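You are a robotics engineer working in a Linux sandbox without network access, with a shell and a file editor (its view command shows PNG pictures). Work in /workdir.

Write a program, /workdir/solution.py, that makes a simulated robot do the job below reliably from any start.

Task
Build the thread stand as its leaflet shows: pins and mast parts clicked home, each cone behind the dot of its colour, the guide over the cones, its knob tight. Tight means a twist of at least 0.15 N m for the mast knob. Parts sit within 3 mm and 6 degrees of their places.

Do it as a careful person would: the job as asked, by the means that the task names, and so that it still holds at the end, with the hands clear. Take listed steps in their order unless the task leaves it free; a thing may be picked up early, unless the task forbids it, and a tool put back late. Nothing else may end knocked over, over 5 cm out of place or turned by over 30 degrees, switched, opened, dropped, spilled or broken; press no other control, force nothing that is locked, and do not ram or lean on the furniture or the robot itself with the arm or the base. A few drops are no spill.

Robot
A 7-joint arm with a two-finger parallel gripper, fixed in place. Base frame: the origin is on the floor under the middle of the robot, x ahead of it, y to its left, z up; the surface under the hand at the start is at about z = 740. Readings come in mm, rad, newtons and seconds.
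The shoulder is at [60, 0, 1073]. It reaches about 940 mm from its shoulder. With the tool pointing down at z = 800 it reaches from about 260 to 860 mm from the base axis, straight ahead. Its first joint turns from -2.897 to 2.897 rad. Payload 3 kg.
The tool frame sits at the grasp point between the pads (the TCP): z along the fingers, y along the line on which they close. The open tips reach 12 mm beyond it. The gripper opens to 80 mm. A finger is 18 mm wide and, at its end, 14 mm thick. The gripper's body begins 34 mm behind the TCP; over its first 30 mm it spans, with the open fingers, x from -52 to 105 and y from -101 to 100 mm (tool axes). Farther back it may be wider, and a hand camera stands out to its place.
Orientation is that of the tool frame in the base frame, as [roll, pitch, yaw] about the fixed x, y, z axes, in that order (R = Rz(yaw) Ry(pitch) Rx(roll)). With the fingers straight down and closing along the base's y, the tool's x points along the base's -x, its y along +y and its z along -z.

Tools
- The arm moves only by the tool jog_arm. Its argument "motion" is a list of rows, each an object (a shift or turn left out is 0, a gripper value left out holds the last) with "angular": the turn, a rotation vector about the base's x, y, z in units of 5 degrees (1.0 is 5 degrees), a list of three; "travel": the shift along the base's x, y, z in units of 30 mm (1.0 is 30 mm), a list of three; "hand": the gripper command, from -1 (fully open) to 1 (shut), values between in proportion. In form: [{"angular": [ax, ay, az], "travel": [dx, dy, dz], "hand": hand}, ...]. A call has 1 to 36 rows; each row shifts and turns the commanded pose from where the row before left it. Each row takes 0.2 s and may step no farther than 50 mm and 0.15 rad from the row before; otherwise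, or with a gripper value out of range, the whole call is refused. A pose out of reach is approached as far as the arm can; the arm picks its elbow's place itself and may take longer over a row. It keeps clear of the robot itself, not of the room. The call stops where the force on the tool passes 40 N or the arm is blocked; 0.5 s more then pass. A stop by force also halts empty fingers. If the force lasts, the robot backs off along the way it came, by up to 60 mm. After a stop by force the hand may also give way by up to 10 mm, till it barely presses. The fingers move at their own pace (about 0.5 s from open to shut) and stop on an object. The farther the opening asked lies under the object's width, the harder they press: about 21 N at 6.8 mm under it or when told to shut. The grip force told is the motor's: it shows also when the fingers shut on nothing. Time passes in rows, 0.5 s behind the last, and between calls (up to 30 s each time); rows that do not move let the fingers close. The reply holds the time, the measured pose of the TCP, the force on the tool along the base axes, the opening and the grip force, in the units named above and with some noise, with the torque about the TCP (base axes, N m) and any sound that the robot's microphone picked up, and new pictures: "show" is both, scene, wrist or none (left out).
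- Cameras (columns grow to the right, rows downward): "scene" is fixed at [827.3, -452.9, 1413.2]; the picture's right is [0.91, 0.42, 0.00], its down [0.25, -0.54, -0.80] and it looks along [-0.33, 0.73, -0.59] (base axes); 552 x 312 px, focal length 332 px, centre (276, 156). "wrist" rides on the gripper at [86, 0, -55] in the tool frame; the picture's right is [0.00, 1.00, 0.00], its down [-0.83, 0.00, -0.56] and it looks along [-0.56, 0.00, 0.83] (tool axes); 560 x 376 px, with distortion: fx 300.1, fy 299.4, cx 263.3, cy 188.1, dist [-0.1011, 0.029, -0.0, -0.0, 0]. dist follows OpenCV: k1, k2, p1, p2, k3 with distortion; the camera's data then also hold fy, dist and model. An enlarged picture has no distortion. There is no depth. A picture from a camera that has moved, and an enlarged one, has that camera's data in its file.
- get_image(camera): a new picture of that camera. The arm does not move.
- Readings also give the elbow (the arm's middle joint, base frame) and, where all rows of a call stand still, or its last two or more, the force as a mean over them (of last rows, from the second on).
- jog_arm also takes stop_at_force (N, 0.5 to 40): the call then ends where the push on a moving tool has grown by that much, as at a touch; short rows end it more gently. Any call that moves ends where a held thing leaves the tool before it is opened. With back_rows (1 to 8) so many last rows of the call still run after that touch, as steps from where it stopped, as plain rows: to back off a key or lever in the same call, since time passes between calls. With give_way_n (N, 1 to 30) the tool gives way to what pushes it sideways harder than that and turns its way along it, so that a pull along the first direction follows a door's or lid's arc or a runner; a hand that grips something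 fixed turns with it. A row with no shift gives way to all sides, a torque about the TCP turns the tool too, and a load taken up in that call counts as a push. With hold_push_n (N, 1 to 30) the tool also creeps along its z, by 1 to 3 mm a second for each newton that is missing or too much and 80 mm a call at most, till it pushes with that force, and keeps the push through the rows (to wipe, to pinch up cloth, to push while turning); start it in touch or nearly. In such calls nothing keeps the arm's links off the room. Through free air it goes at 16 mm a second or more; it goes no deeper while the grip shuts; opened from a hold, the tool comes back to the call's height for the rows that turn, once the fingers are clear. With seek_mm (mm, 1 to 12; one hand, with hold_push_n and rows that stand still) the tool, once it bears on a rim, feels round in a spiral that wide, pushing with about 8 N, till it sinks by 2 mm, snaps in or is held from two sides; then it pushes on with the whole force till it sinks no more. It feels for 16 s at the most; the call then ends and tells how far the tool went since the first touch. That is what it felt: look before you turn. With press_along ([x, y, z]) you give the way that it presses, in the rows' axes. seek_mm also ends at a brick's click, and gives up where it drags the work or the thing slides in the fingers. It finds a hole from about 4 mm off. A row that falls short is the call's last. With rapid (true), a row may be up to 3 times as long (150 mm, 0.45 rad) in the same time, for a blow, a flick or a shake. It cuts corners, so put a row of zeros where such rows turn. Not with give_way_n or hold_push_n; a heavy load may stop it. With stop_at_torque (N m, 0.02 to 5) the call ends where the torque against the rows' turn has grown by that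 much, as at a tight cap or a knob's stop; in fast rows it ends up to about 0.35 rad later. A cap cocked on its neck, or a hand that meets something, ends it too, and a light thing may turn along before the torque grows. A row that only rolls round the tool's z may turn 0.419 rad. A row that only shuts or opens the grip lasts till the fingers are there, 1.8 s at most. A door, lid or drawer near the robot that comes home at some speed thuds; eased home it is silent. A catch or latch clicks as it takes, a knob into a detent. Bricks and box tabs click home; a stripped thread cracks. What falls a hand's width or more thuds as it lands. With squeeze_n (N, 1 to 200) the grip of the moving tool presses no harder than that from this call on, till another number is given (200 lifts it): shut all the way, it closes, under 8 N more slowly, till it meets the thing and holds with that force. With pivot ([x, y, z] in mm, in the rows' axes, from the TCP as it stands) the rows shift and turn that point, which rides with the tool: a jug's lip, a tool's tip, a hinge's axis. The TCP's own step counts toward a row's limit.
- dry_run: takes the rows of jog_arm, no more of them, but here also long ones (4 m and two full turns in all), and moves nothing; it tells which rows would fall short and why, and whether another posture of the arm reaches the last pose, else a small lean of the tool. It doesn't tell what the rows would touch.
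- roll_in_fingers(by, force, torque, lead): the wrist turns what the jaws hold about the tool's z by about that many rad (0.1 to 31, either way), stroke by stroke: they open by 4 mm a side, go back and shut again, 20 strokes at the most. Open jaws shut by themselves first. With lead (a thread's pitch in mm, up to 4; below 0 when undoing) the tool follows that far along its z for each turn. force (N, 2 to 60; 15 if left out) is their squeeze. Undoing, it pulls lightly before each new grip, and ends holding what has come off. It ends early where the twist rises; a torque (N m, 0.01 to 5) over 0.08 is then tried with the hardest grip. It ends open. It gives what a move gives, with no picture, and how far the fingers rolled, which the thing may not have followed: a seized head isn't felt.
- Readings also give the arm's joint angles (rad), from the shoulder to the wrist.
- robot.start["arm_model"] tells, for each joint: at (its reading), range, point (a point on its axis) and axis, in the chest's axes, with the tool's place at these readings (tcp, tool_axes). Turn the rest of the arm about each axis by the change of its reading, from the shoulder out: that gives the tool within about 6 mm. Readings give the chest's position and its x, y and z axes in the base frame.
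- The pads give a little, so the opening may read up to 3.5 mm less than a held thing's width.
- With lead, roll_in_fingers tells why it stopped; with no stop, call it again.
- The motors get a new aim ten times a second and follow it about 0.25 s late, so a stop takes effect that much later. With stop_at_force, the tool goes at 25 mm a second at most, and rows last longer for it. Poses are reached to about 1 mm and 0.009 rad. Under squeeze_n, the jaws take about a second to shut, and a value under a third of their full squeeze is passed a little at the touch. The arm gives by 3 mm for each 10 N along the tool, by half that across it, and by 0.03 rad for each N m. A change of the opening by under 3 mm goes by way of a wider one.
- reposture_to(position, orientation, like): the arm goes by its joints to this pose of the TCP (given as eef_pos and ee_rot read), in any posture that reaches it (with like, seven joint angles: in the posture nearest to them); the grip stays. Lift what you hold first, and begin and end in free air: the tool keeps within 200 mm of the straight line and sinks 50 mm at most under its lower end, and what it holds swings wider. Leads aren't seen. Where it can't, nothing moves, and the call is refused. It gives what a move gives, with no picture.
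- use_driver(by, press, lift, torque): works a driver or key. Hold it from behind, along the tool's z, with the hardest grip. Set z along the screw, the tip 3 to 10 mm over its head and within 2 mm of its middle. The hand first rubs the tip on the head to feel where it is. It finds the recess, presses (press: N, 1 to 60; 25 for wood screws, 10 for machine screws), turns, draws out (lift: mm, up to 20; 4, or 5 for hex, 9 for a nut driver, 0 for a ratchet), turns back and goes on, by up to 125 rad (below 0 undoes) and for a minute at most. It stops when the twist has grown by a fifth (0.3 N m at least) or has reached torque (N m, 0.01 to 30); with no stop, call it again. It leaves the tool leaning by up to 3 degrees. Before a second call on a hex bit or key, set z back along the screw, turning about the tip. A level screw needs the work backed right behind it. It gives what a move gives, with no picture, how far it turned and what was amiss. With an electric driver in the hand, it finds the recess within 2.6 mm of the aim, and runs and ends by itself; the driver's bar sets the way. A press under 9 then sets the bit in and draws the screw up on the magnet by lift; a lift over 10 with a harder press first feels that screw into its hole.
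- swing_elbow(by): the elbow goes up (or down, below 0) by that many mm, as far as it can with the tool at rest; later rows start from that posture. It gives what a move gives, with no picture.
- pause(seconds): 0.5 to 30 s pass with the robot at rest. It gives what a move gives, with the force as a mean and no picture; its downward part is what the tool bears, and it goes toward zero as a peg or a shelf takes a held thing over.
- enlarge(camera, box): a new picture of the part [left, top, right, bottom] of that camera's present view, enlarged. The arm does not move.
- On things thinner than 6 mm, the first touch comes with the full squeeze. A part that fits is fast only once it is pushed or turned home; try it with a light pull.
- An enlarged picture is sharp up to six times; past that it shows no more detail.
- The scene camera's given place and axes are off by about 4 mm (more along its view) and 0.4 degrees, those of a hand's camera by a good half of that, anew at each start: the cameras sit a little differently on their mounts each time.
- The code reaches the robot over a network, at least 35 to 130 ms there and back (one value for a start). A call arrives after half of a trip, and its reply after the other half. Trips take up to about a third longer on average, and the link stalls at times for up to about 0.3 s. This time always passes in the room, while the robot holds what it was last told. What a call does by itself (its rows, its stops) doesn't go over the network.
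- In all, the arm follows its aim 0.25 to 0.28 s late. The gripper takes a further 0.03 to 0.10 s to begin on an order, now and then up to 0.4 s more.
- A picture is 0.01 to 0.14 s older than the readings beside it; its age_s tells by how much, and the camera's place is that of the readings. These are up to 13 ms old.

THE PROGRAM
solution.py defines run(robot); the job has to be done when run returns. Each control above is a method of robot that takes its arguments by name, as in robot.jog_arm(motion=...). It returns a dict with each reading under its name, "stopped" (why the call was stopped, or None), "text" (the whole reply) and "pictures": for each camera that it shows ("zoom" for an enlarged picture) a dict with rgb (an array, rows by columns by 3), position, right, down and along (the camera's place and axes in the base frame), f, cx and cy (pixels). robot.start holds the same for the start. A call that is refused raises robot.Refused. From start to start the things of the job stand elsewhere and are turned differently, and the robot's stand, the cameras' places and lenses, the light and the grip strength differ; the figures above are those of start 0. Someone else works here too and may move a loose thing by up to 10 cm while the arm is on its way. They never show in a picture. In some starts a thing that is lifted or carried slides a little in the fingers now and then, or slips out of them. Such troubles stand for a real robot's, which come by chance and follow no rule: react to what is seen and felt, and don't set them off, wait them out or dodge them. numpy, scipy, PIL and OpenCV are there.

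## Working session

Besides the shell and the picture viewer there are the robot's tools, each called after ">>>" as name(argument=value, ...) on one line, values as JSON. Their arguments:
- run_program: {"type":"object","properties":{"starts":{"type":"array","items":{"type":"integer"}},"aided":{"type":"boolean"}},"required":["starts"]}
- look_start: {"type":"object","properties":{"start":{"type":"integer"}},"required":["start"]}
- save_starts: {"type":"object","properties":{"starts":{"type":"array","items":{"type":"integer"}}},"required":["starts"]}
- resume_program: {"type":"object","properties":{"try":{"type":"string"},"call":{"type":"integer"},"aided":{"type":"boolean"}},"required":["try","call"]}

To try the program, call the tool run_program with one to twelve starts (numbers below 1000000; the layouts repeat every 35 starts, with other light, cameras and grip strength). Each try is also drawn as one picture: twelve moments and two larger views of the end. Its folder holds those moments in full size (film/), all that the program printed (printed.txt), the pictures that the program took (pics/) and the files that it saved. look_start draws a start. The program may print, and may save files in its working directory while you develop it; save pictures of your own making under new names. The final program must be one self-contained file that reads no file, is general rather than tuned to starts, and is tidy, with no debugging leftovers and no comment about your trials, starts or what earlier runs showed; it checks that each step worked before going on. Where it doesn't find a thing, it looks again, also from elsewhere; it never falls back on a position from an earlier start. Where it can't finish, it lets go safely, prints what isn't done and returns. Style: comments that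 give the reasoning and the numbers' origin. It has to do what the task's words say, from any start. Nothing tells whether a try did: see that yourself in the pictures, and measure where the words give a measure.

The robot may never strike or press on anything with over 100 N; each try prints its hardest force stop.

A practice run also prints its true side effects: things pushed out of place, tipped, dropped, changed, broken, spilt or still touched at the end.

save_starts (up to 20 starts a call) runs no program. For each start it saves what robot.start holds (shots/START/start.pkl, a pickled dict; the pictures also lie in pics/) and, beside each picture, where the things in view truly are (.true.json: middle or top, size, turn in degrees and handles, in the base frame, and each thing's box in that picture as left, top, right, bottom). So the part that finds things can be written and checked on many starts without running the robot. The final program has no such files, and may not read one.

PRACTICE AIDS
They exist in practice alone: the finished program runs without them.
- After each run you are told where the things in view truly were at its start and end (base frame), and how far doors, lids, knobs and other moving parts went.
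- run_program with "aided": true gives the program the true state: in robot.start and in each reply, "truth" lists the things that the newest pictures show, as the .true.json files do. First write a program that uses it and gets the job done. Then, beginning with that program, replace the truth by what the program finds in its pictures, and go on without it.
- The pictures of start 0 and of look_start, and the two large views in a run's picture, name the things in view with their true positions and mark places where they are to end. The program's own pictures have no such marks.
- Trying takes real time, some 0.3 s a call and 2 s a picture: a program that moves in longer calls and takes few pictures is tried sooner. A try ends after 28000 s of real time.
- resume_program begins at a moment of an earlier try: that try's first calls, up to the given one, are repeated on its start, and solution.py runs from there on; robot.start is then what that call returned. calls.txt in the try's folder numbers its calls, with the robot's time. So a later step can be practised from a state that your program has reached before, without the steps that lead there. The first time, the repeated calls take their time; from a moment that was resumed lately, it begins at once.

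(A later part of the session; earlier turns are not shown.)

```bash
cd /workdir; cat src/k_job.py
```

```text
class Job:
    """Takes the parts one by one and seats them."""

    def __init__(self, robot):
        self.arm = Arm(robot)
        self.bench = Bench(self.arm)
        self.troubles = Trouble, robot.Refused
        self.steps = []
        self.avoid = []       # grasps that have failed in the present step
        self.slack = False    # whether the knob has been undone a little

    # Choosing and taking a part

    def plan(self, thing, seat, least=0.0, things=None, awkward=False):
        bench = self.bench
        others = [other for other in (things or bench.things()) + bench.bounds()
                  if other is not thing and other not in bench.floors[:2]]
        return plan_grasp(thing, seat, bench.floors, others, wrist_roll(self.arm.T), self.avoid, least, awkward)

    def stopovers(self, thing, seat, least=0.0, things=None):
        """Seats on the free board from where a part is nearer to its own seat: righted, or better placed."""
        bench, part = self.bench, thing.shape
        things = [other for other in things or bench.things() if other is not thing]
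        taken = bench.things(but=thing)[2:] + [step.thing for step in self.steps]
        goals = [seat]
        for tilt in [0] + part.lies[:1]:
            stops = []
            for yaw in range(0, 360, 45) if tilt or part is GUIDE else [0]:
                axes = turn(Z, yaw) @ turn(X, tilt)
                for place in bench.free_places(part, axes, taken):
                    stop = Seat(bench.board, place, 0, fall=6, axes=axes)
                    if angle(thing.T[:3, 2], Z) > tilt + 45 and part not in SLIM or any(
                            self.plan(Thing(part, stop.T), goal, least, things) for goal in goals):
                        stops.append(stop)
                        yield stop
            if part in SLIM:
                goals = stops    # it is laid down only so as to be taken by its top and stood up

    def moves(self, things, seat):
        """What might be done with these parts, best first, as (thing, where to, grasp or None if there is none)."""
        # Last of all, the margins give by 3 mm.
        for least in 0, -3:
            # A toppled part goes first: it may lie in the others' way.
            for toppled in True, False:
                group = [thing for thing in things if (thing.T[2, 2] < 0.7) == toppled]
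                # Taken lying, a slim part would hide its seat from the camera: it is stood up first.
                for thing in () if toppled and group and group[0].shape in SLIM else group:
                    yield thing, seat, self.plan(thing, seat, least)
                for thing in group:
                    for stop in self.stopovers(thing, seat) if self.plan(thing, None, least) else ():
                        yield thing, stop, self.plan(thing, stop, least)
            for thing in things:
                if thing.shape in (HOLDER, CONE, CAP, KNOB):
                    yield thing, None, self.plan(thing, None, least, awkward=True)

    def choose(self, step):
        """A loose part for this step, where it can be taken to (None: just out of its corner), and how."""
        bench = self.bench
        for _ in range(2):
            things = [thing for thing in bench.loose if thing.shape is step.part and bench.dot_of(thing) == step.dot]
            # A part that has strayed goes first: it may be in the others' way.
            things.sort(key=lambda thing: (thing.credit, np.linalg.norm(thing.middle - SHOULDER)))
            for thing, seat, grasp in self.moves(things, step.seat):
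                if grasp:
                    return thing, seat, grasp
            for thing in things:
                bench.inspect(thing)
            bench.hunt(step.part)
        raise Trouble("none is found that can be taken")

    def aim(self, thing, seat, grasp):
        """Look at the part from two sides, the second being where the grasp begins; give the final grasp."""
        arm, bench = self.arm, self.bench
        bench.go_see(carry(thing.T, thing.shape.core), 270, 64, [thing.middle - arm.camera(backed(grasp.T)).eye])
        views = [bench.look_at(thing)]
        for _ in range(4):
            bench.confirm(thing, views)
            grasp = self.plan(thing, seat, awkward=not seat) or self.plan(thing, seat, -3, awkward=not seat)
            if not grasp:
                raise Trouble("it can't be taken where it is")
            start = backed(grasp.T)
            if len(views) > 1 and np.linalg.norm(start[:3, 3] - arm.place) < 12 and angle(start[:3, 0], arm.T[:3, 0]) < 20:
                break
            bench.travel(start, grasp.opening)
            views = [views[0], bench.look_at(thing)]
        return grasp

    def fetch(self, thing, seat, grasp):
        """Take the part and lift it clear."""
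        arm, bench, part = self.arm, self.bench, thing.shape
        try:
            grasp = self.aim(thing, seat, grasp)
            T = grasp.T
            bench.travel(backed(T, 32), grasp.opening, step=12)
            arm.settle(backed(T, 32), 1.0)
            if arm.follow([T], step=8, stop_at_force=8):
                if np.linalg.norm(arm.place - T[:3, 3]) > 3:
                    arm.move(backed(T), step=15)
                    raise Trouble("the fingers met something")
                T = shifted(T, 2 * Z)   # the tips have touched the ground
            arm.settle(T)
            if grasp.grounded:
                arm.press(2, rows=6)
            load = Thing(part, np.linalg.inv(arm.T) @ shifted(thing.T, grasp.aside))
            load.hue = thing.hue
            if grasp.aside.any():
                arm.jog([{"hand": 1 - opening / 40} for opening in np.arange(grasp.opening, part.width, -4)])
            arm.grip(0)
            if abs(arm.opening - part.width) > 4:
                if arm.empty:
                    bench.strike(thing)
                arm.grip(grasp.opening)
                arm.move(backed(T), step=15)
                raise Trouble("the fingers missed it")
        except self.troubles:
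            self.avoid.append(grasp.T)
            raise
        bench.loose.remove(thing)
        bench.load = load
        # Out of a rack, which is 21 deep, the way is along the part.
        arm.move(shifted(arm.T, 40 * (thing.T[:3, 2] if thing.T[2, 2] > 0.99 else Z)), step=10)
        if seat:
            self.check_hold()

    def check_hold(self, *views):
        """See how the part sits in the fingers by now."""
        arm, load = self.arm, self.bench.load
        view = arm.look(around(load.shape, arm.T @ load.T, 12))
        T = held(load, arm.T, [view, *views])
        if arm.empty or T is None:
            raise Trouble("it has left the fingers" if arm.empty else "it sits askew in the fingers")
        load.T = T

    # Seating it

    def release_plan(self, seat):
        bench = self.bench
        plan = plan_release(bench.load, seat, bench.things() + bench.bounds(), wrist_roll(self.arm.T))
        return plan and plan[1]

    def above(self, seat):
        """How far the load's foot is above its final height."""
        return (self.arm.T @ self.bench.load.T)[2, 3] - seat.T[2, 3]

    def sight(self, seat, gap):
        """Look at the load and the mouth of its seat, and true both poses; tell whether the seat showed."""
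        arm, load, on = self.arm, self.bench.load, seat.on
        mouth = carry(seat.T, lattice((-16, 16), (-16, 16), seat.depth + np.array([-22, gap + 10])))
        view = arm.look(mouth, self.bench.things(but=on))
        self.check_hold(view)
        view.screen.append(Thing(load.shape, arm.T @ load.T))
        T, quality = refine(on.shape, on.T, [view], (0.5, 0.5, 0.05, 0.01, 0.01, 0.01), reach=(1.5, 1, 0.7, 0.5))
        if quality > 0.45 and np.linalg.norm(T[:3, 3] - on.T[:3, 3]) < 2:
            on.T = T
        return quality > 0.3 or on.shape is EXTENSION   # the guide and the knob hide the stud

    def line_up(self, seat):
        """Bring the load just over its seat; give the tool pose for letting go."""
        arm, bench, load = self.arm, self.bench, self.bench.load
        end = self.release_plan(seat)
        if end is None:
            raise Trouble("it can't be seated the way it is held")
        end = np.linalg.inv(seat.T) @ end @ load.T

        def tool(gap=None):
            place = end if gap is None else pose(Z * (seat.depth + gap), end[:3, :3])
            return seat.T @ place @ np.linalg.inv(load.T)

        for again in (False, True):
            # High enough for a part that has slid down in the fingers on the way.
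            bench.travel(tool(30))
            arm.settle(tool(30), 1.5, load.T[:3, 3])
            if self.sight(seat, 30) or again:
                break
            bench.find_stand()
        arm.settle(tool(max(12, self.above(seat) - seat.depth)), 1.5, load.T[:3, 3])
        if arm.follow([tool(6)], step=8, stop_at_force=6):
            # It touches early, so it hangs lower than the pictures said.
            load.T = np.linalg.inv(arm.T) @ shifted(arm.T @ load.T, Z * (seat.depth - self.above(seat)))
            raise Trouble("it met its seat too early")
        if seat.push:
            self.sight(seat, 6)
        arm.settle(tool(4), 0.4 if seat.push else 0.7, load.T[:3, 3])
        return tool()

    def slide_on(self, seat):
        """Lower a part over its pin, as far as the hand has room."""
        arm = self.arm
        end = shifted(self.line_up(seat), 1.5 * Z)
        if arm.follow([end], step=8, stop_at_force=10) and arm.place[2] > end[2, 3] + 8:
            raise Trouble("it doesn't go over its pin")

    def is_fast(self):
        """Whether the load resists a light pull."""
        return bool(self.arm.follow([shifted(self.arm.T, 7 * Z)], step=4, stop_at_force=3)) and not self.arm.empty

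    def push_in(self, seat, misses):
        """Touch lightly and push home what has gone in. After a miss, feel for the hole first, wider each time."""
        arm = self.arm
        self.line_up(seat)
        arm.snapped = False
        arm.press(4)
        if misses and not arm.snapped:
            arm.press(8, rows=36, seek_mm=min(4 * misses, 8))
        elif self.above(seat) > seat.depth - 2.5:
            raise Trouble("it stands on the rim")
        arm.press(seat.push)
        if self.bench.load.shape is GUIDE:
            if abs(self.above(seat)) > 4:
                raise Trouble("it doesn't go over the square")
            return
        if not arm.snapped and self.above(seat) < seat.depth - 4:
            arm.press(seat.push + 6)
        if not arm.snapped and not (self.above(seat) < 2 and self.is_fast()):
            raise Trouble("it didn't click")

    def screw_on(self, seat):
        """Set the knob on its stud and run it down."""
        arm = self.arm
        self.line_up(seat)
        arm.press(4)
        if abs(self.above(seat) - seat.depth) > 4:
            raise Trouble("it missed its stud")
        # The stud takes 7 turns. Stiff within 3 of them, or never, the knob is cocked or beside it.
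        if arm.tighten() < 19:
            arm.roll(by=-31)
            arm.grip(0)
            if not self.is_fast():
                raise Trouble("it doesn't run down and get tight")
            if not arm.tighten():
                self.let_go(seat.T[2, 3] + KNOB.height)
                raise Trouble("it is stuck on its stud")

    def let_go(self, clear):
        """Open just enough and rise until the fingertips are over that height."""
        arm, part = self.arm, self.bench.load.shape
        self.bench.load = None
        arm.grip(part.width + 10)
        arm.follow([shifted(arm.T, Z * max(10, clear + 30 - arm.place[2]))], step=15)

    def put_down(self, stops):
        """Set the load down, by touch, on the first of these stopovers that the hand can serve."""
        arm, bench, load = self.arm, self.bench, self.bench.load
        end = next((end for end in map(self.release_plan, stops) if end is not None), None)
        if end is None:
            raise Trouble("there is no place to put it down")
        bench.travel(shifted(end, 35 * Z))
        arm.follow([shifted(end, -25 * Z)], step=8, stop_at_force=3)
        if arm.empty:
            raise Trouble("it has left the fingers")
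        thing = Thing(load.shape, end @ load.T, 2.0)
        thing.hue, thing.credit = load.hue, 4
        self.let_go(carry(thing.T, load.shape.hull)[:, 2].max())
        bench.loose.append(thing)

    def seated(self, thing):
        """Whether the pictures show the part in its place; a second look is from elsewhere."""
        bench, lines = self.bench, []
        for _ in range(3):
            view = bench.look_at(thing)
            T, quality = locate(thing, [view], span=4)
            if quality > CONVINCING and np.linalg.norm(T[:3, 3] - thing.T[:3, 3]) < 5:
                return True
            lines.append(thing.middle - view.eye)
            if len(lines) < 3:
                bench.go_see(carry(thing.T, thing.shape.core), 270, 48, lines)
        return False

    def seat_load(self, step, misses):
        """Put the load on its seat, let go and see that it has stayed there."""
        bench, part, seat, thing = self.bench, step.part, step.seat, step.thing
        if part is KNOB:
            self.screw_on(seat)
        elif seat.push:
            self.push_in(seat, misses)
        else:
            self.slide_on(seat)
        thing.T = seat.T
        self.let_go(seat.T[2, 3] + max(part.height, seat.depth))
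        bench.built.append(thing)
        # What was pushed or turned home has been felt there; what is only slid on may have fallen beside its pin.
        if seat.push or self.seated(thing):
            return
        bench.built.remove(thing)
        count, bench.last_seen = len(bench.loose), thing.middle
        bench.hunt(part)
        if len(bench.loose) > count:
            raise Trouble("it has fallen off")
        print(f"{part.name}: it is neither seen in its place nor anywhere else")
        bench.built.append(thing)

    def skew(self, guide):
        """By how many degrees the guide is turned against the row of pins."""
        bench = self.bench
        bench.find_stand()
        bench.go_see(carry(guide.T, GUIDE.core), 300, 72)
        view = bench.look_at(guide, 25)
        turns = [guide.T @ pose(axes=turn(Z, by)) for by in np.arange(-15, 15.1, 0.5)]
        fits = [refine(GUIDE, T, [view], (2, 2, 0.5, 1, 1, 2))
                for _, T in search(GUIDE, turns, lattice(range(-3, 4), range(-3, 4), [0.0]), [view], blur=0.8)]
        T, quality = max(fits, key=lambda fit: fit[1], default=(None, 0))
        if quality < CONVINCING:
            raise Trouble("it doesn't show on the mast")
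        return wrap(bearing(T[:3, 0]) - bearing(bench.plate.T[:3, 0]))

    def square_guide(self, guide, knob):
        """The knob may drag the guide round in its play. If so, slacken it, turn the guide back and tighten again."""
        arm, bench = self.arm, self.bench

        def reach_for(T, part):
            bench.travel(backed(T, 40), part.width + 14)
            arm.settle(backed(T, 40))
            arm.move(T, step=8, stop_at_force=6)
            arm.settle(T)

        def turn_knob(action):
            reach_for(pose(carry(knob.T, KNOB.grip), tool_axes(bearing(knob.middle - SHOULDER) + 45)), KNOB)
            done = action()
            arm.move(shifted(arm.T, 40 * Z), step=15)
            return done

        # A knob that was slackened in a try that went wrong is tightened before anything else.
        if self.slack:
            self.slack = not turn_knob(arm.tighten)
            return False
        skew = self.skew(guide)
        if abs(skew) < 4:   # of the 6 allowed
            return True
        self.slack = True
        turn_knob(lambda: arm.roll(by=-2))
        # The fingers take the guide's arm between the knob and the bar.
        hold = min((pose((0, -30, 13.5), tool_axes(spin)) for spin in (90, 270)),
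                   key=lambda hold: abs(wrist_roll(guide.T @ hold) - 45))
        reach_for(guide.T @ pose(axes=turn(Z, skew)) @ hold, GUIDE)
        arm.grip(0)
        arm.follow([guide.T @ pose(axes=turn(Z, 1.5)) @ hold], step=4, stop_at_torque=0.3)
        arm.grip(GUIDE.width + 10)
        arm.move(shifted(arm.T, 45 * Z), step=15)
        return False

    # The whole job

    def recover(self, part):
        """After trouble: rise, and if the part has gone, find it."""
        arm, bench = self.arm, self.bench
        arm.at_rest = False
        arm.rest()
        if bench.load and arm.empty:
            part, bench.load, bench.last_seen = bench.load.shape, None, arm.place
        if not bench.load:
            arm.grip(max(arm.opening, part.width + 10))
        if arm.place[2] < BENCH + 300:
            arm.follow([shifted(arm.T, 35 * Z)], step=10)
        arm.unwind()
        if not bench.load:
            for thing in [thing for thing in bench.loose if thing.shape is part]:
                thing.credit -= 1
                if thing.credit <= 0:
                    bench.strike(thing)
            bench.hunt(part)

    def persist(self, part, attempt, times):
        """Repeat an attempt, recovering from each trouble, until it tells that it is done."""
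        shaken = False
        for _ in range(times):
            try:
                if shaken:
                    shaken = False
                    self.recover(part)
                if attempt():
                    return True
            except self.troubles as trouble:
                print(f"{part.name}: {trouble}")
                shaken = True
        return False

    def set_aside(self, seat, *context):
        """Put the load down where it is better placed for its seat."""
        load = self.bench.load
        self.put_down(self.stopovers(Thing(load.shape, self.arm.T @ load.T), seat, *context))

    def fit(self, step):
        """Get a part onto its seat, by way of a stopover if it can't be taken straight there."""
        bench, misses, cornered = self.bench, 0, False

        def attempt():
            nonlocal misses, cornered
            if step.thing in bench.built:
                return True
            if not bench.load:
                thing, seat, grasp = self.choose(step)
                misses, cornered = 0, seat is None
                self.fetch(thing, seat, grasp)
                if seat and seat is not step.seat:
                    self.put_down([seat])
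                    return False
            if cornered or misses >= 3 or self.release_plan(step.seat) is None:
                misses = 0
                self.set_aside(step.seat)
                return False
            if misses == 2:
                bench.find_stand()
            misses += 1
            self.seat_load(step, misses - 1)
            return True

        self.avoid = []
        if not self.persist(step.part, attempt, 14):
            raise Trouble(f"the {step.part.name} could not be seated")

    def outlook(self, part):
        """The seat of the last part of a kind, and what will stand about when its turn comes."""
        bench = self.bench
        last = max(k for k, step in enumerate(self.steps) if step.part is part)
        later = [step.part for step in self.steps[last + 1:]]
        return self.steps[last].seat, (bench.floors + bench.fixed + [step.thing for step in self.steps[:last]]
                                       + [thing for thing in bench.loose if thing.shape in later])

    def clear_the_way(self, part):
        """Move those parts of a kind to a free place that the growing stand would fence in by their turn."""
        bench = self.bench

        def attempt():
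            seat, by_then = self.outlook(part)
            if bench.load:
                self.set_aside(seat, 4, by_then)
                return False
            for thing in bench.loose:
                if thing.shape is part and not self.plan(thing, seat, 4, by_then) and self.plan(thing, None):
                    for stop in self.stopovers(thing, seat, 4, by_then):
                        grasp = self.plan(thing, stop)
                        if grasp:
                            self.fetch(thing, stop, grasp)
                            self.put_down([stop])
                            return False
            return True

        self.avoid = []
        if not self.persist(part, attempt, part.count + 4) and bench.load:
            raise Trouble(f"the {part.name} could not be put down")

    def drags(self, thing, seat, by_then):
        """Shifts over free and level ground that bring a part nearer, to where the fingers can take it."""
        part, others = thing.shape, self.bench.things(but=thing)
        inward = bearing(SHOULDER - thing.middle)
        for length, by in lattice(range(20, 161, 20), (0, -20, 20, -40, 40, -60, 60, -80, 80)):
            drag = turn(Z, inward + by) @ X * length
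            swept = carry(thing.T, part.hull) + np.linspace(0, 1, 12)[1:, None, None] * drag + 4 * Z
            if (not np.ptp(ground(swept, self.bench.floors)) and min(other.distance(swept).min() for other in others) > 3
                    and self.plan(Thing(part, shifted(thing.T, drag)), seat, 4, by_then)):
                yield drag

    def rake_in(self, part):
        """Draw those parts of a kind in that the fingers can't reach well, with a pin put into their bore.

        The last pin serves for this, its rack being out of the hand's way then; it stays in the hand for its own step.
        """
        arm, bench = self.arm, self.bench

        def rake(thing, seat, by_then):
            bore = Seat(thing, 5 * Z, part.height - 5)
            if next(self.drags(thing, seat, by_then), None) is None:
                return False
            if not bench.load:
                options = ((pin, bore, self.plan(pin, bore)) for pin in bench.loose if pin.shape is PIN)
                option = next((option for option in options if option[2]), None)
                if not option:
                    return False
                bench.inspect(thing)
                self.fetch(*option)
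            drags = self.drags(thing, seat, by_then)
            end = self.line_up(bore)
            skin, others = hand_skin(arm.opening), bench.things(but=thing)
            drag = next((drag for drag in drags if all(room(T, skin, others) >= 0 and reachable(T)
                                                       for T in between(end, shifted(end, drag), 10))), None)
            if drag is None:
                raise Trouble("the hand has no room to draw it in")
            if arm.follow([end], step=6, stop_at_force=3) and self.above(bore) > bore.depth - 4:
                raise Trouble("the pin doesn't go into its bore")
            arm.follow([shifted(arm.T, drag)], step=6, stop_at_force=4)
            thing.T = shifted(thing.T, (arm.place - end[:3, 3]) * (1, 1, 0))
            arm.move(shifted(arm.T, Z * (part.height + 15)), step=8)
            return True

        def attempt():
            seat, by_then = self.outlook(part)
            return not any(rake(thing, seat, by_then) for thing in list(bench.loose)
                           if thing.shape is part and thing.T[2, 2] > 0.99 and not self.plan(thing, seat, 0, by_then)
                           and not self.plan(thing, None, 0, by_then, awkward=True))

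        self.persist(part, attempt, 4)

    def leaflet(self):
        """The leaflet's steps in its order. The depths were measured by touch and in pictures."""
        plate = self.bench.plate
        pins = [Step(PIN, Seat(plate, (x, 0, -17.3), 17.3, push=14)) for x in PIN_PLACES]
        mast = Step(MAST, Seat(plate, (0, MAST_ROW, -18), 18, push=16))
        extension = Step(EXTENSION, Seat(mast.thing, 114 * Z, 20, push=16))
        return [*pins,
                *[Step(HOLDER, Seat(pin.thing, 17.3 * Z, 105.7, fall=90)) for pin in pins],
                *[Step(CONE, Seat(pin.thing, 21.5 * Z, 101.5, fall=36), dot) for dot, pin in enumerate(pins)],
                *[Step(CAP, Seat(pin.thing, 96.5 * Z, 26.5, fall=3)) for pin in pins],
                mast, extension,
                Step(GUIDE, Seat(extension.thing, 94.3 * Z, 19.7, push=6)),
                Step(KNOB, Seat(extension.thing, 108.3 * Z, 5.7, push=4))]

    def build(self):
        self.bench.survey()
        self.steps = self.leaflet()
        for part in HOLDER, CONE, CAP, GUIDE, KNOB:
            self.clear_the_way(part)
        for step in self.steps[:3]:
            self.fit(step)
        for part in HOLDER, CAP:
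            self.rake_in(part)
        for step in self.steps[3:]:
            self.fit(step)
        if not self.persist(GUIDE, lambda: self.square_guide(*[step.thing for step in self.steps[-2:]]), 8):
            raise Trouble("the knob is not tight" if self.slack else "the guide is not seen square over the cones")

    def withdraw(self):
        """Put down whatever is still held, and lift the hand clear."""
        arm, bench = self.arm, self.bench
        if bench.load:
            part, upright = bench.load.shape, np.eye(3)
            stops = [Seat(bench.board, place, 0, fall=6) for place in bench.free_places(part, upright, bench.things()[2:])]
            if not self.persist(part, lambda: not bench.load or self.put_down(stops), 3):
                # Where it is, then: down until it touches something.
                arm.follow([shifted(arm.T, -250 * Z)], step=8, stop_at_force=3)
                arm.grip(part.width + 10)
        arm.follow([shifted(arm.T, 60 * Z)], step=15)


def run(robot):
    job = Job(robot)
    try:
        job.build()
        print("The thread stand is built.")
    except (*job.troubles, Lost) as trouble:
        left = [step.part.name for step in job.steps if step.thing not in job.bench.built]
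        print(f"Not done: {trouble}." + (f" Still to be fitted: {', '.join(left)}." if left else ""))
    job.withdraw()
```

```bash
cd /workdir; cat src/g_find.py src/j_bench.py
```

```text
CONVINCING = 0.42   # real parts show over half of their edges, chance likenesses under a third


def ground(points, floors):
    """The height of what lies under the points: bench, board, plate or rack."""
    height = np.full(points.shape[:-1], BENCH)
    for floor in floors:
        local = carry(np.linalg.inv(floor.T), points)[..., :2]
        height[box_distance(local, floor.shape.low[:2], floor.shape.high[:2]) < 0] = floor.T[2, 3] + floor.shape.height
    return height


def leanings(part, T, floors):
    """The turns that a part near T may have when it doesn't rest level.

    A toppled one may slope either way, and a slim one lean in its slot. A small one may stand half on an
    edge of the board, which is 9 thick.
    """
    if T[2, 2] < 0.7:
        across = np.cross(T[:3, 2], Z) + 1e-6 * X
        return [turn(Z, yaw) @ turn(across, slope) @ T[:3, :3] for yaw in (-2, 0, 2) for slope in range(-12, 13, 3)]
    if part in SLIM:
        return [turn(turn(Z, way) @ X, 3.5) @ swing(T[:3, 2], Z) @ T[:3, :3] for way in range(0, 360, 45)]
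    downhill = lattice((-1, 0, 1), (-1, 0, 1), [0]) @ floors[1].T[:3, :3].T
    heights = ground(T[:3, 3] + downhill * (part.high[0] + 15), floors)
    slope = -(heights - heights.mean()) @ downhill
    if part not in (CAP, HOLDER, KNOB) or np.ptp(heights) < 1:
        return []
    return [turn(np.cross(Z, way), np.degrees(np.arcsin(9 / (share * part.high[0]))))
            for way in downhill if way.any() and angle(way, slope) < 50 for share in (1.0, 1.35, 2.0)]


def propped(part, T, floors):
    """A toppled part's turn when it lies across a step: the slope that brings its middle lowest."""
    way = unit(T[:3, 2] * (1, 1, 0))
    along = np.linspace(-0.5, 0.5, 21) * part.height
    slopes = np.arange(-30, 31, 2.0)
    heights = ground(carry(T, part.middle) + np.outer(along, way), floors) - np.outer(np.tan(np.radians(slopes)), along)
    return turn(np.cross(way, Z), slopes[np.argmin(heights.max(1) + 0.01 * np.abs(slopes))]) @ T[:3, :3]


def rests(part, axes, toppled):
    """The ways in which a part may rest on level ground."""
    if toppled:
        # In steps that move its ends by about 4 mm.
        yaws = np.linspace(0, 360, 4 * int(0.2 * part.size), endpoint=False)
        ways = [turn(Z, yaw) @ turn(X, tilt) for tilt in part.lies for yaw in (yaws if tilt < 180 else [0])]
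    elif part is GUIDE:
        ways = [turn(Z, yaw) for yaw in range(0, 360, 5)]
    else:
        ways = [turn(Z, yaw) for yaw in range(0, 90, 30 if part.sides else 90)]
    return [axes @ R for R in ways]


def centred(part, middle, ways):
    return [pose(middle - R @ part.middle, R) for R in ways]


def coloured(part, T, views):
    """The share of the part's body that has its colour, over the views that show it."""
    core, paint = carry(T, part.core), part.paint_at(T)
    shares = [[]]
    for view in views:
        pixels = view.project(core)
        pixels = pixels[view.shows(pixels) & ~hidden(core, view.eye, view.screen)]
        shares.append(view.sample(view.paint(paint), pixels) if paint else np.ones(len(pixels)))
    shares = np.concatenate(shares)
    return shares.mean() if len(shares) > 8 else 0.0


def likenesses(part, views, spots, floors, known, toppled):
    """For each spot, the pose within 15 of it that looks most like the part, best first."""
    ways = rests(part, floors[1].T[:3, :3], toppled)
    cell = lattice(*[np.linspace(-15, 15, 7 if part is GUIDE else 11)] * 2, [0])
    guesses = []
    for spot in spots if ways else ():
        middles, paint = spot + cell, part.paint_at(ways[0])
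        middles[:, 2] = ground(middles, floors) + ((part.middle - part.hull) @ ways[0][2]).max()
        near = [view for view in views if view.shows(view.project(middles)).mean() > 0.5]
        # The plate is as white as the guide, and too small to hold it unseen.
        if not near or part is GUIDE and middles[:, 2].max() > PLATE_TOP:
            continue
        # Across a step, a toppled part's middle is up to 16 over the ground.
        stepped = toppled and np.ptp(ground(spot + cell * part.height / 30, floors)) > 1
        probes = np.vstack([middles + up * Z for up in ((0, 8, 16) if stepped else [0])])
        fills = [view.sample(view.paint(paint), view.project(probes)) if paint else np.ones(1) for view in near]
        if np.max(fills) < 0.6:
            continue
        free = [k for k, view in enumerate(near) if not hidden(middles[::10], view.eye, known).all()]
        if free and np.mean([fills[k] for k in free], 0).max() > 0.5:
            poses = centred(part, spot, ways if toppled or part in SLIM else ways + leanings(part, pose(spot), floors))
            if stepped:
                slopes = [propped(part, T, floors) for T in poses if abs(T[2, 2]) < 0.9]
                poses += centred(part, spot, [R for R in slopes if not np.isclose(R[2, 2], ways[0][2, 2])])
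            guesses += search(part, poses, cell, [near[k] for k in free], keep=1, floors=floors)
    return [Thing(part, T, 2.0) for _, T in sorted(guesses, key=lambda guess: -guess[0])]


def discover(part, views, spots, floors, known, count, fallen=False, phantoms=()):
    """Up to count parts of a kind that the views show around the spots (30 mm apart) and that aren't known yet.

    What stands at a rack stands in it; a fallen part may also stand on it, or lie anywhere.
    phantoms: likenesses that have come to nothing; one in the same place has to be much better to count.
    """
    if not part.paint:
        views = [view.unexplained([thing for thing in known if thing is not floors[0]]) for view in views]
    for view in views:
        view.screen = known

    def vacant(thing, others):
        # Core points lie 3 mm inside the part, so they can't be right next to another one.
        # Heights are less sure: a part may seem sunk into what it rests on.
        core = carry(thing.T, part.core)
        return all((other.distance(core) < (-2 if other in under else 2)).mean() < 0.25 for other in others)

    fits = []
    for under, toppled in [(floors[:3], False)] + fallen * [(floors, False), (floors, True)]:
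        others, tried = [thing for thing in known if thing not in floors[len(under):]], []
        for thing in likenesses(part, views, spots, under, known, toppled):
            if len(tried) < 2 * count + 5 and vacant(thing, others) and all(math.dist(thing.middle, p) > 7 for p in tried):
                tried.append(thing.middle)
                near = [view for view in views if view.shows(view.project(carry(thing.T, part.core))).mean() > 0.3]
                thing.T, quality = locate(thing, near, under, span=4)
                if vacant(thing, others):
                    fits.append((quality - 0.15 * sum(not vacant(thing, [other]) for other in phantoms), thing))
    things = []
    for quality, thing in sorted(fits, key=lambda fit: -fit[0]):
        if len(things) < count and quality > CONVINCING and vacant(thing, things):
            things.append(thing)
    return things


def evidence(part, T, views, weigh):
    """How far a pose is borne out: each edge point adds up to a half if it is found, and takes that off if not.

    weigh: gives the weights from a view, the points on the part and their edges' normals in the picture.
    """
    total = 0.0
    for view in views:
        points, found, normals, strength = view.match(part, T, 0.7)
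        error = ((found - view.project(carry(T, points))) * normals).sum(1) / view.scale(carry(T, part.middle))
        total += weigh(view, points, normals) @ (strength / (1 + (error / 0.6) ** 4) - 0.5)
    return total


def endwise(part, T, views):
    """A slim part's sides fit anywhere along it and either way round: the pose that its ends speak for."""
    def at_ends(view, points, normals):
        return np.abs(points[:, 2] - part.middle[2]) > part.height / 2 - (8 if part is PIN else 22)

    flipped = T @ nudged(np.eye(4), np.radians([0, 0, 0, 0, 180, 0]), part.middle)
    return max((shifted(U, by * T[:3, 2]) for U in (T, flipped) for by in range(-24, 25)),
               key=lambda U: evidence(part, U, views, at_ends))


def locate(thing, views, floors=(), span=6.0):
    """A part's exact pose within span of where it is thought to be, and how well that fits the views.

    A picture says little about range, so a pose that rests level on the floors (or, without any, keeps
    its height) is preferred to a freely fitted one, which has to fit clearly better.
    """
    part, T = thing.shape, thing.T
    tilt = angle(T[:3, 2], Z)
    rest = min([0] + part.lies, key=lambda rest: abs(rest - tilt))
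    level = swing(T[:3, 2], turn(Z, bearing(T[:3, 2])) @ turn(Y, rest) @ Z) @ T[:3, :3]
    if rest == 0 and part in SLIM:
        floors = ()    # a rack or the stand holds it
    steps = np.arange(-span, span + 0.1, 1.0)
    shifts = lattice(steps, steps, [0])

    def fits(guesses, slack):
        return [refine(part, guess, views, slack, reach=(2, 1.5, 1, 0.7, 0.5)) for guess in guesses]

    def best_places(ways, **options):
        return [guess for _, guess in search(part, centred(part, thing.middle, ways), shifts, views,
                                             blur=0.8, floors=floors, **options)]

    # Thin steel looks much the same anywhere along the line of sight, so several places are tried.
    guesses = best_places([level], peaks=1 if part.paint else 3) + ([] if floors else centred(part, thing.middle, [level]))
    best = max(fits(guesses, (4, 4, 0.01, 0.01, 0.01, 10)), key=lambda fit: fit[1], default=(T, 0.0))
    if floors or part in SLIM and best[1] < 0.6:
        guesses = [T, best[0]] + best_places(leanings(part, T, floors), keep=2)
        aslant = max(fits(guesses, (4, 4, 2, 10, 10, 10) if floors else (4, 4, 0.01, 2, 2, 10)), key=lambda fit: fit[1])
        if aslant[1] > best[1] + (0.07 if floors else 0.12):
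            best = aslant
    if rest and part in SLIM and best[1] > 0.25:
        best, = fits([endwise(part, best[0], views)], (1, 1, 0.5, 1, 1, 1))
    T, quality = best
    share = coloured(part, T, views)
    if rest and not part.paint:
        # Highlight and shadow blur the outline of lying steel, but it is grey from end to end.
        return T, 1.25 * quality * share ** 2
    # Coloured shade can spoil the colour test, so a very good fit may do without it.
    return T, quality * min(1.0, 0.65 + 0.7 * share)


def held(load, tool, views):
    """Where a part now sits in the fingers, in the tool frame, or None if it doesn't show there.

    The flat pads centre it and keep its axis in their plane. In that plane it can swing, and slide
    under its weight. A shift along the camera's line of sight wouldn't show, so none is fitted.
    """
    part = load.shape
    axis = unit(load.T[:3, 2] * (1, 0, 1))
    grip = np.r_[part.grip[:2], min(part.grip[2], np.linalg.inv(load.T)[2, 3])] if part in SLIM else part.grip
    frame = pose(carry(load.T, grip) * (1, 0, 1), np.c_[np.cross(Y, axis), Y, axis])
    spin = bearing(frame[:3, :3].T @ load.T[:3, 0])
    R = turn(Z, spin - wrap(spin, 90))
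    views = [view.within(tool @ frame) for view in views]

    def fit(T, slide, swing=0.3):
        return refine(part, T, views, (0.01, 0.3, slide, 0.3, swing, 1), reach=(1.5, 1, 0.7, 0.5), about=grip)

    before = fit(pose(-R @ grip, R), 0.01)[0]
    down = unit(-(tool @ frame)[2, :3] * (1, 0, 1))
    slid = max(0.0, frame[:3, 3] @ frame[:3, :3] @ down)

    def telling(T):
        """Only those edges tell of a slide that it moves: the part's ends, not its sides."""
        def moved(view, points, normals):
            return (unit(view.project(carry(T, points) + down) - view.project(carry(T, points))) * normals).sum(1) ** 2
        return evidence(part, T, views, moved)

    # Most often it hasn't moved since the last look: a slide has to win by two edge points.
    slide = max(np.arange(-slid - 6, 34 - slid, 0.7), key=lambda by: telling(shifted(before, by * down)) - min(abs(by), 2))
    best = fit(shifted(before, slide * down), 1)
    swings = [nudged(before, np.radians([0, 0, 0, 0, by, 0]), grip) for by in range(-48, 49, 2)]
    for _, T in search(part, swings, np.outer(np.arange(-3, 21), down), views, blur=0.8, keep=2, peaks=2):
        swung = fit(T, 2, 3)
        # Faint steel fits a slight swing about as well as none, and a wide one may fit lines in the background.
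        if swung[1] > best[1] + (0.08 if part.paint else 0.22) + 0.01 * angle(swung[0][:3, 2], before[:3, 2]):
            best = swung
    return frame @ best[0] if best[1] > 0.3 else None


class Bench:
    """What is known of the things on the bench, and the looking that keeps it true."""

    def __init__(self, arm):
        self.arm = arm
        self.plate = self.board = None
        self.frame = None             # the plate's pose as first found: x runs along the bench
        self.extent = [-410, 440]     # of the board and the loose parts along it
        self.floors = [block(pose(Z * BENCH), (-2000, -2000, -99), (2000, 2000, 0))]
        self.fixed, self.loose, self.built = [], [], []
        self.dots, self.phantoms = [], []
        self.load = None              # what the fingers hold, in the tool frame
        self.last_seen = None         # where to look first for a part that has gone
        self.vain = 0                 # how many hunts have found nothing

    def things(self, but=None):
        return [thing for thing in self.floors + self.fixed + self.loose + self.built if thing is not but]

    def bounds(self):
        """Walls may stand at the bench's ends: the hand goes no farther along it than the kit makes it."""
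        places = [carry(np.linalg.inv(self.frame), thing.middle)[0] for thing in self.loose]
        self.extent = [min(places + self.extent), max(places + self.extent)]
        return [block(self.frame, (-2000, -900, -99), (self.extent[0] - 120, 900, 900)),
                block(self.frame, (self.extent[1] + 120, -900, -99), (2000, 900, 900))]

    def skin(self, opening):
        """Points on the hand and on what it holds, while the fingers go to that opening."""
        skin = hand_skin(max(self.arm.opening, opening or 0))
        if self.load:
            return np.vstack([skin, np.insert(carry(self.load.T, self.load.shape.skin()), 3, 1.0, 1)])
        return skin

    def travel(self, goal, opening=None, step=45.0):
        way = route(self.arm.T, goal, self.skin(opening), self.things())
        if way is None:
            raise Trouble("no free way")
        self.arm.move(*way, opening=opening, step=step if len(way) == 1 else 45.0)
        self.arm.tidy_posture()

    def go_see(self, points, distance, dip, apart=()):
        """Take the camera to where it sees the points well, along a line apart from the given ones."""
        arm, target = self.arm, points.mean(0)
        options = []
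        for heading, steep in lattice(range(0, 360, 15), range(dip - 32, min(dip + 17, 90), 8)):
            T = arm.facing(target, heading, steep, distance)
            if reachable(T):
                eye = arm.camera(T).eye
                options.append((abs(steep - dip) + 0.06 * abs(wrist_roll(T) - wrist_roll(arm.T))
                                + 80 * hidden(points, eye, self.fixed + self.built + self.floors[2:]).mean()
                                + sum(max(0, 40 - angle(target - eye, line)) for line in apart), T))
        # The hand keeps over the tallest loose part, wherever that may have been put.
        cover = block(pose(Z * (BOARD_TOP + MAST.height)), (-2000, -2000, -99), (2000, 2000, 0))
        opening = None if self.load else 80
        obstacles, skin = self.things() + self.bounds() + [cover], self.skin(opening)
        failures = 0
        for _, T in sorted(options, key=lambda option: option[0]):
            if failures < 4 and room(T, skin, obstacles) > 5:
                try:
                    return self.travel(T, opening)
                except Trouble:
                    failures += 1
        raise Trouble("no place to look from")

    def look_at(self, thing, margin=14):
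        return self.arm.look(around(thing.shape, thing.T, margin), self.things(but=thing))

    def strike(self, thing):
        """Take a loose part off the books: it has gone, or it never was more than a likeness."""
        self.loose.remove(thing)
        self.phantoms.append(thing)
        self.last_seen = thing.middle

    def confirm(self, thing, views):
        """Bring a loose part's pose up to date, if it is still there."""
        T, quality = locate(thing, views[-1:], self.floors)
        if quality < CONVINCING:
            self.strike(thing)
            raise Trouble("it is not where it was")
        thing.T = T
        if len(views) > 1:
            # The earlier view fixes the range, unless the part was moved in between.
            T, quality = locate(thing, views, self.floors, span=2)
            if quality > CONVINCING and np.linalg.norm(T[:3, 3] - thing.T[:3, 3]) < 3:
                thing.T = T

    def inspect(self, thing):
        """Confirm a loose part by a close look from two sides."""
        views = []
        for _ in range(2):
            self.go_see(carry(thing.T, thing.shape.core), 270, 64, [thing.middle - view.eye for view in views])
            views.append(self.look_at(thing))
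            self.confirm(thing, views)

    def find_plate(self):
        """Sweep the hand camera round, starting where the scene camera is aimed."""
        arm = self.arm
        scene = Camera(arm.robot.start["pictures"]["scene"], np.zeros(6))
        aim = bearing(scene.on_level(scene.size / 2, BENCH) - SHOULDER)
        arm.move(shifted(arm.T, Z * max(0, BENCH + 320 - arm.place[2])))
        for by, radius in [(by, radius) for radius in (570, 450, 660) for by in (0, -30, 30, -60, 60)]:
            T = arm.facing(SHOULDER * (1, 1, 0) + turn(Z, aim + by) @ X * radius + Z * PLATE_TOP, aim + by, 70, 410)
            if reachable(T):
                arm.move(T)
                arm.tidy_posture()
                view = arm.look()
                plate = find_plate(view)
                if plate is not None:
                    return plate, view
        raise Trouble("the base plate is not to be seen")

    def overview(self, dip=80):
        """Wide pictures of the whole bench within reach."""
        views = []
        for x, y in ((-130, -90), (-370, -90), (-370, 130), (-130, 130), (130, 130), (390, 130), (390, -90), (130, -90)):
            try:
                self.go_see(carry(self.frame, [(x, y, -20)]), 400, dip)
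                views.append(self.arm.look())
            except Trouble:
                continue
        return views

    def survey(self):
        """Find the plate, true the camera on it, then find everything else."""
        arm = self.arm
        T, first = self.find_plate()
        self.frame = T
        close = []
        for by, dip, distance in ((0, 88, 260), (55, 60, 300), (0, 48, 330), (-55, 60, 300)):
            goal = arm.facing(T[:3, 3], bearing(T[:3, 1]) + by, dip, distance)
            if reachable(goal, 5) and not arm.follow([goal]):
                arm.tidy_posture()
                close.append(arm.look(around(PLATE, T, 5)))
        # Until the leaflet is placed, the hand keeps above its height behind the plate.
        self.fixed = [block(T, (-900, 130, -99), (900, 900, 235))]
        views = [first] + self.overview()
        marks = carry(T, PLATE.creases[:, :3])
        arm.mount, T = calibrate(close + [view for view in views if view.shows(view.project(marks)).mean() > 0.8], T)
        arm.white = white_of(T, views)
        for view in views:
            view.remount(arm.mount)
            view.white = arm.white
        self.dots = [hue(carry(T, lattice(x + np.arange(-3, 4), [DOT_ROW], [0])), views) for x in PIN_PLACES]
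        self.plate, self.board = Thing(PLATE, T), Thing(BOARD, find_board(T, views))
        self.floors += [self.board, self.plate]
        # The leaflet's stand fills the room under its slanted face.
        self.fixed = [block(find_leaflet(self.board.T, views), LEAFLET.low, LEAFLET.high + 90 * Y, 3.0)]
        self.take_stock(views, self.spots(), [GUIDE, CONE, HOLDER, CAP, KNOB])
        self.stock_racks(views)
        if any(self.missing(part) for part in PARTS):
            self.take_stock(views + self.overview(dip=64), self.spots(), PARTS)

    def stock_racks(self, views):
        """Steel is faint from afar, but its racks aren't. Each slot gets a close look before it is emptied."""
        for rack, steel in ((PIN_RACK, PIN), (MAST_RACK, EXTENSION)):
            T = find_rack(rack, self.board.T, views, self.floors[2:])
            if T is not None:
                self.floors.append(Thing(rack, T, 1.0))
                for foot in (T @ pose(X * slot) for slot in rack.slots):
                    if rack is MAST_RACK and self.missing(MAST) and coloured(MAST, foot, views) > 0.55:
                        self.loose.append(Thing(MAST, shifted(foot, 3 * Z), 2.0))   # it hangs on its shoulder
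                    elif self.missing(steel):
                        self.loose.append(Thing(steel, foot, 2.0))

    def find_stand(self):
        """The plate lies loose: find it afresh by its dots, and with it all that is built on it."""
        for distance in (400, 480):
            self.go_see(carry(self.plate.T, lattice(PIN_PLACES, [DOT_ROW], [0])), distance, 60)
            T = find_plate(self.arm.look(), self.plate.T, self.built)
            if T is not None:
                motion = T @ np.linalg.inv(self.plate.T)
                if np.abs(carry(motion, around(PLATE, self.plate.T, 0)) - around(PLATE, self.plate.T, 0)).max() > 2:
                    for thing in [self.plate] + self.built:
                        thing.T = motion @ thing.T
                return

    def free_places(self, part, axes, things):
        """The three freest places on the board for a part turned that way, as offsets from the board."""
        hull = (part.hull - part.middle) @ axes.T
        spots = lattice(np.arange(-360, 361, 20.0), np.arange(-120, 121, 20.0), [-hull[:, 2].min()])
        spots = spots[box_distance(spots[:, None, :2] + hull[:, :2], BOARD.low[:2], BOARD.high[:2]).max(1) < -15]
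        points = carry(self.board.T, spots[:, None] + hull)
        # Tall neighbours are in the way of the hand's body, which is 100 wider than the fingers.
        gaps = np.min([thing.distance(points).min(1) - 40 * (thing.middle[2] > BOARD_TOP + 30) for thing in things], 0)
        worth = np.minimum(gaps, 70) - 0.1 * np.abs(np.hypot(*points[:, 0, :2].T) - 560)
        for _ in range(3):
            best = worth.argmax()
            if gaps[best] > 20 and worth[best] > -99:
                yield spots[best] - axes @ part.middle
            worth[np.linalg.norm(spots - spots[best], axis=1) < 70] = -99

    def spots(self, centre=None, radius=0.0):
        spots = carry(self.frame, lattice(np.arange(-570, 601, 30.0), np.arange(-220, 350, 30.0), [0]))
        return spots if centre is None else spots[np.linalg.norm((spots - centre)[:, :2], axis=1) < radius]

    def dot_of(self, thing):
        """The number of the dot whose colour a cone has; None for other parts."""
        return None if thing.hue is None else int(np.argmin(np.abs(wrap(thing.hue - np.array(self.dots)))))

    def missing(self, part):
        return part.count - sum(thing.shape is part for thing in self.loose + self.built)

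    def take_stock(self, views, spots, parts, fallen=False):
        """Add the parts that are missing from the books and show in these views."""
        for part in filter(self.missing, parts):
            for thing in discover(part, views, spots, self.floors, self.things(), self.missing(part), fallen,
                                  self.phantoms):
                self.loose.append(thing)
                thing.credit = 4 if fallen else math.inf
                if part is CONE:
                    thing.hue = hue(carry(thing.T, part.core), views)

    def look_around(self, centre):
        """Pictures of a stretch of bench from three sides."""
        centre = np.r_[centre[:2], BOARD_TOP + 30]
        views = []
        for dip in (80, 56, 56):
            self.go_see(centre[None], 310, dip, [centre - view.eye for view in views])
            views.append(self.arm.look())
        return views

    def hunt(self, part):
        """Look for a part that has gone: near where it was, then all over the bench."""
        if self.missing(part) and self.last_seen is not None:
            self.take_stock(self.look_around(self.last_seen), self.spots(self.last_seen, 190), [part], fallen=True)
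        if self.missing(part):
            self.take_stock(self.overview(dip=72 - 8 * (self.vain % 3)), self.spots(), [part], fallen=True)
        if self.missing(part):
            # It may lie in a light that spoils its colour, or have been struck off wrongly: be less strict.
            self.vain += 1
            self.arm.leeway, self.phantoms = min(0.12, 0.04 * self.vain), []
            if self.vain > 7:
                raise Lost(f"a {part.name} is nowhere to be seen")
```

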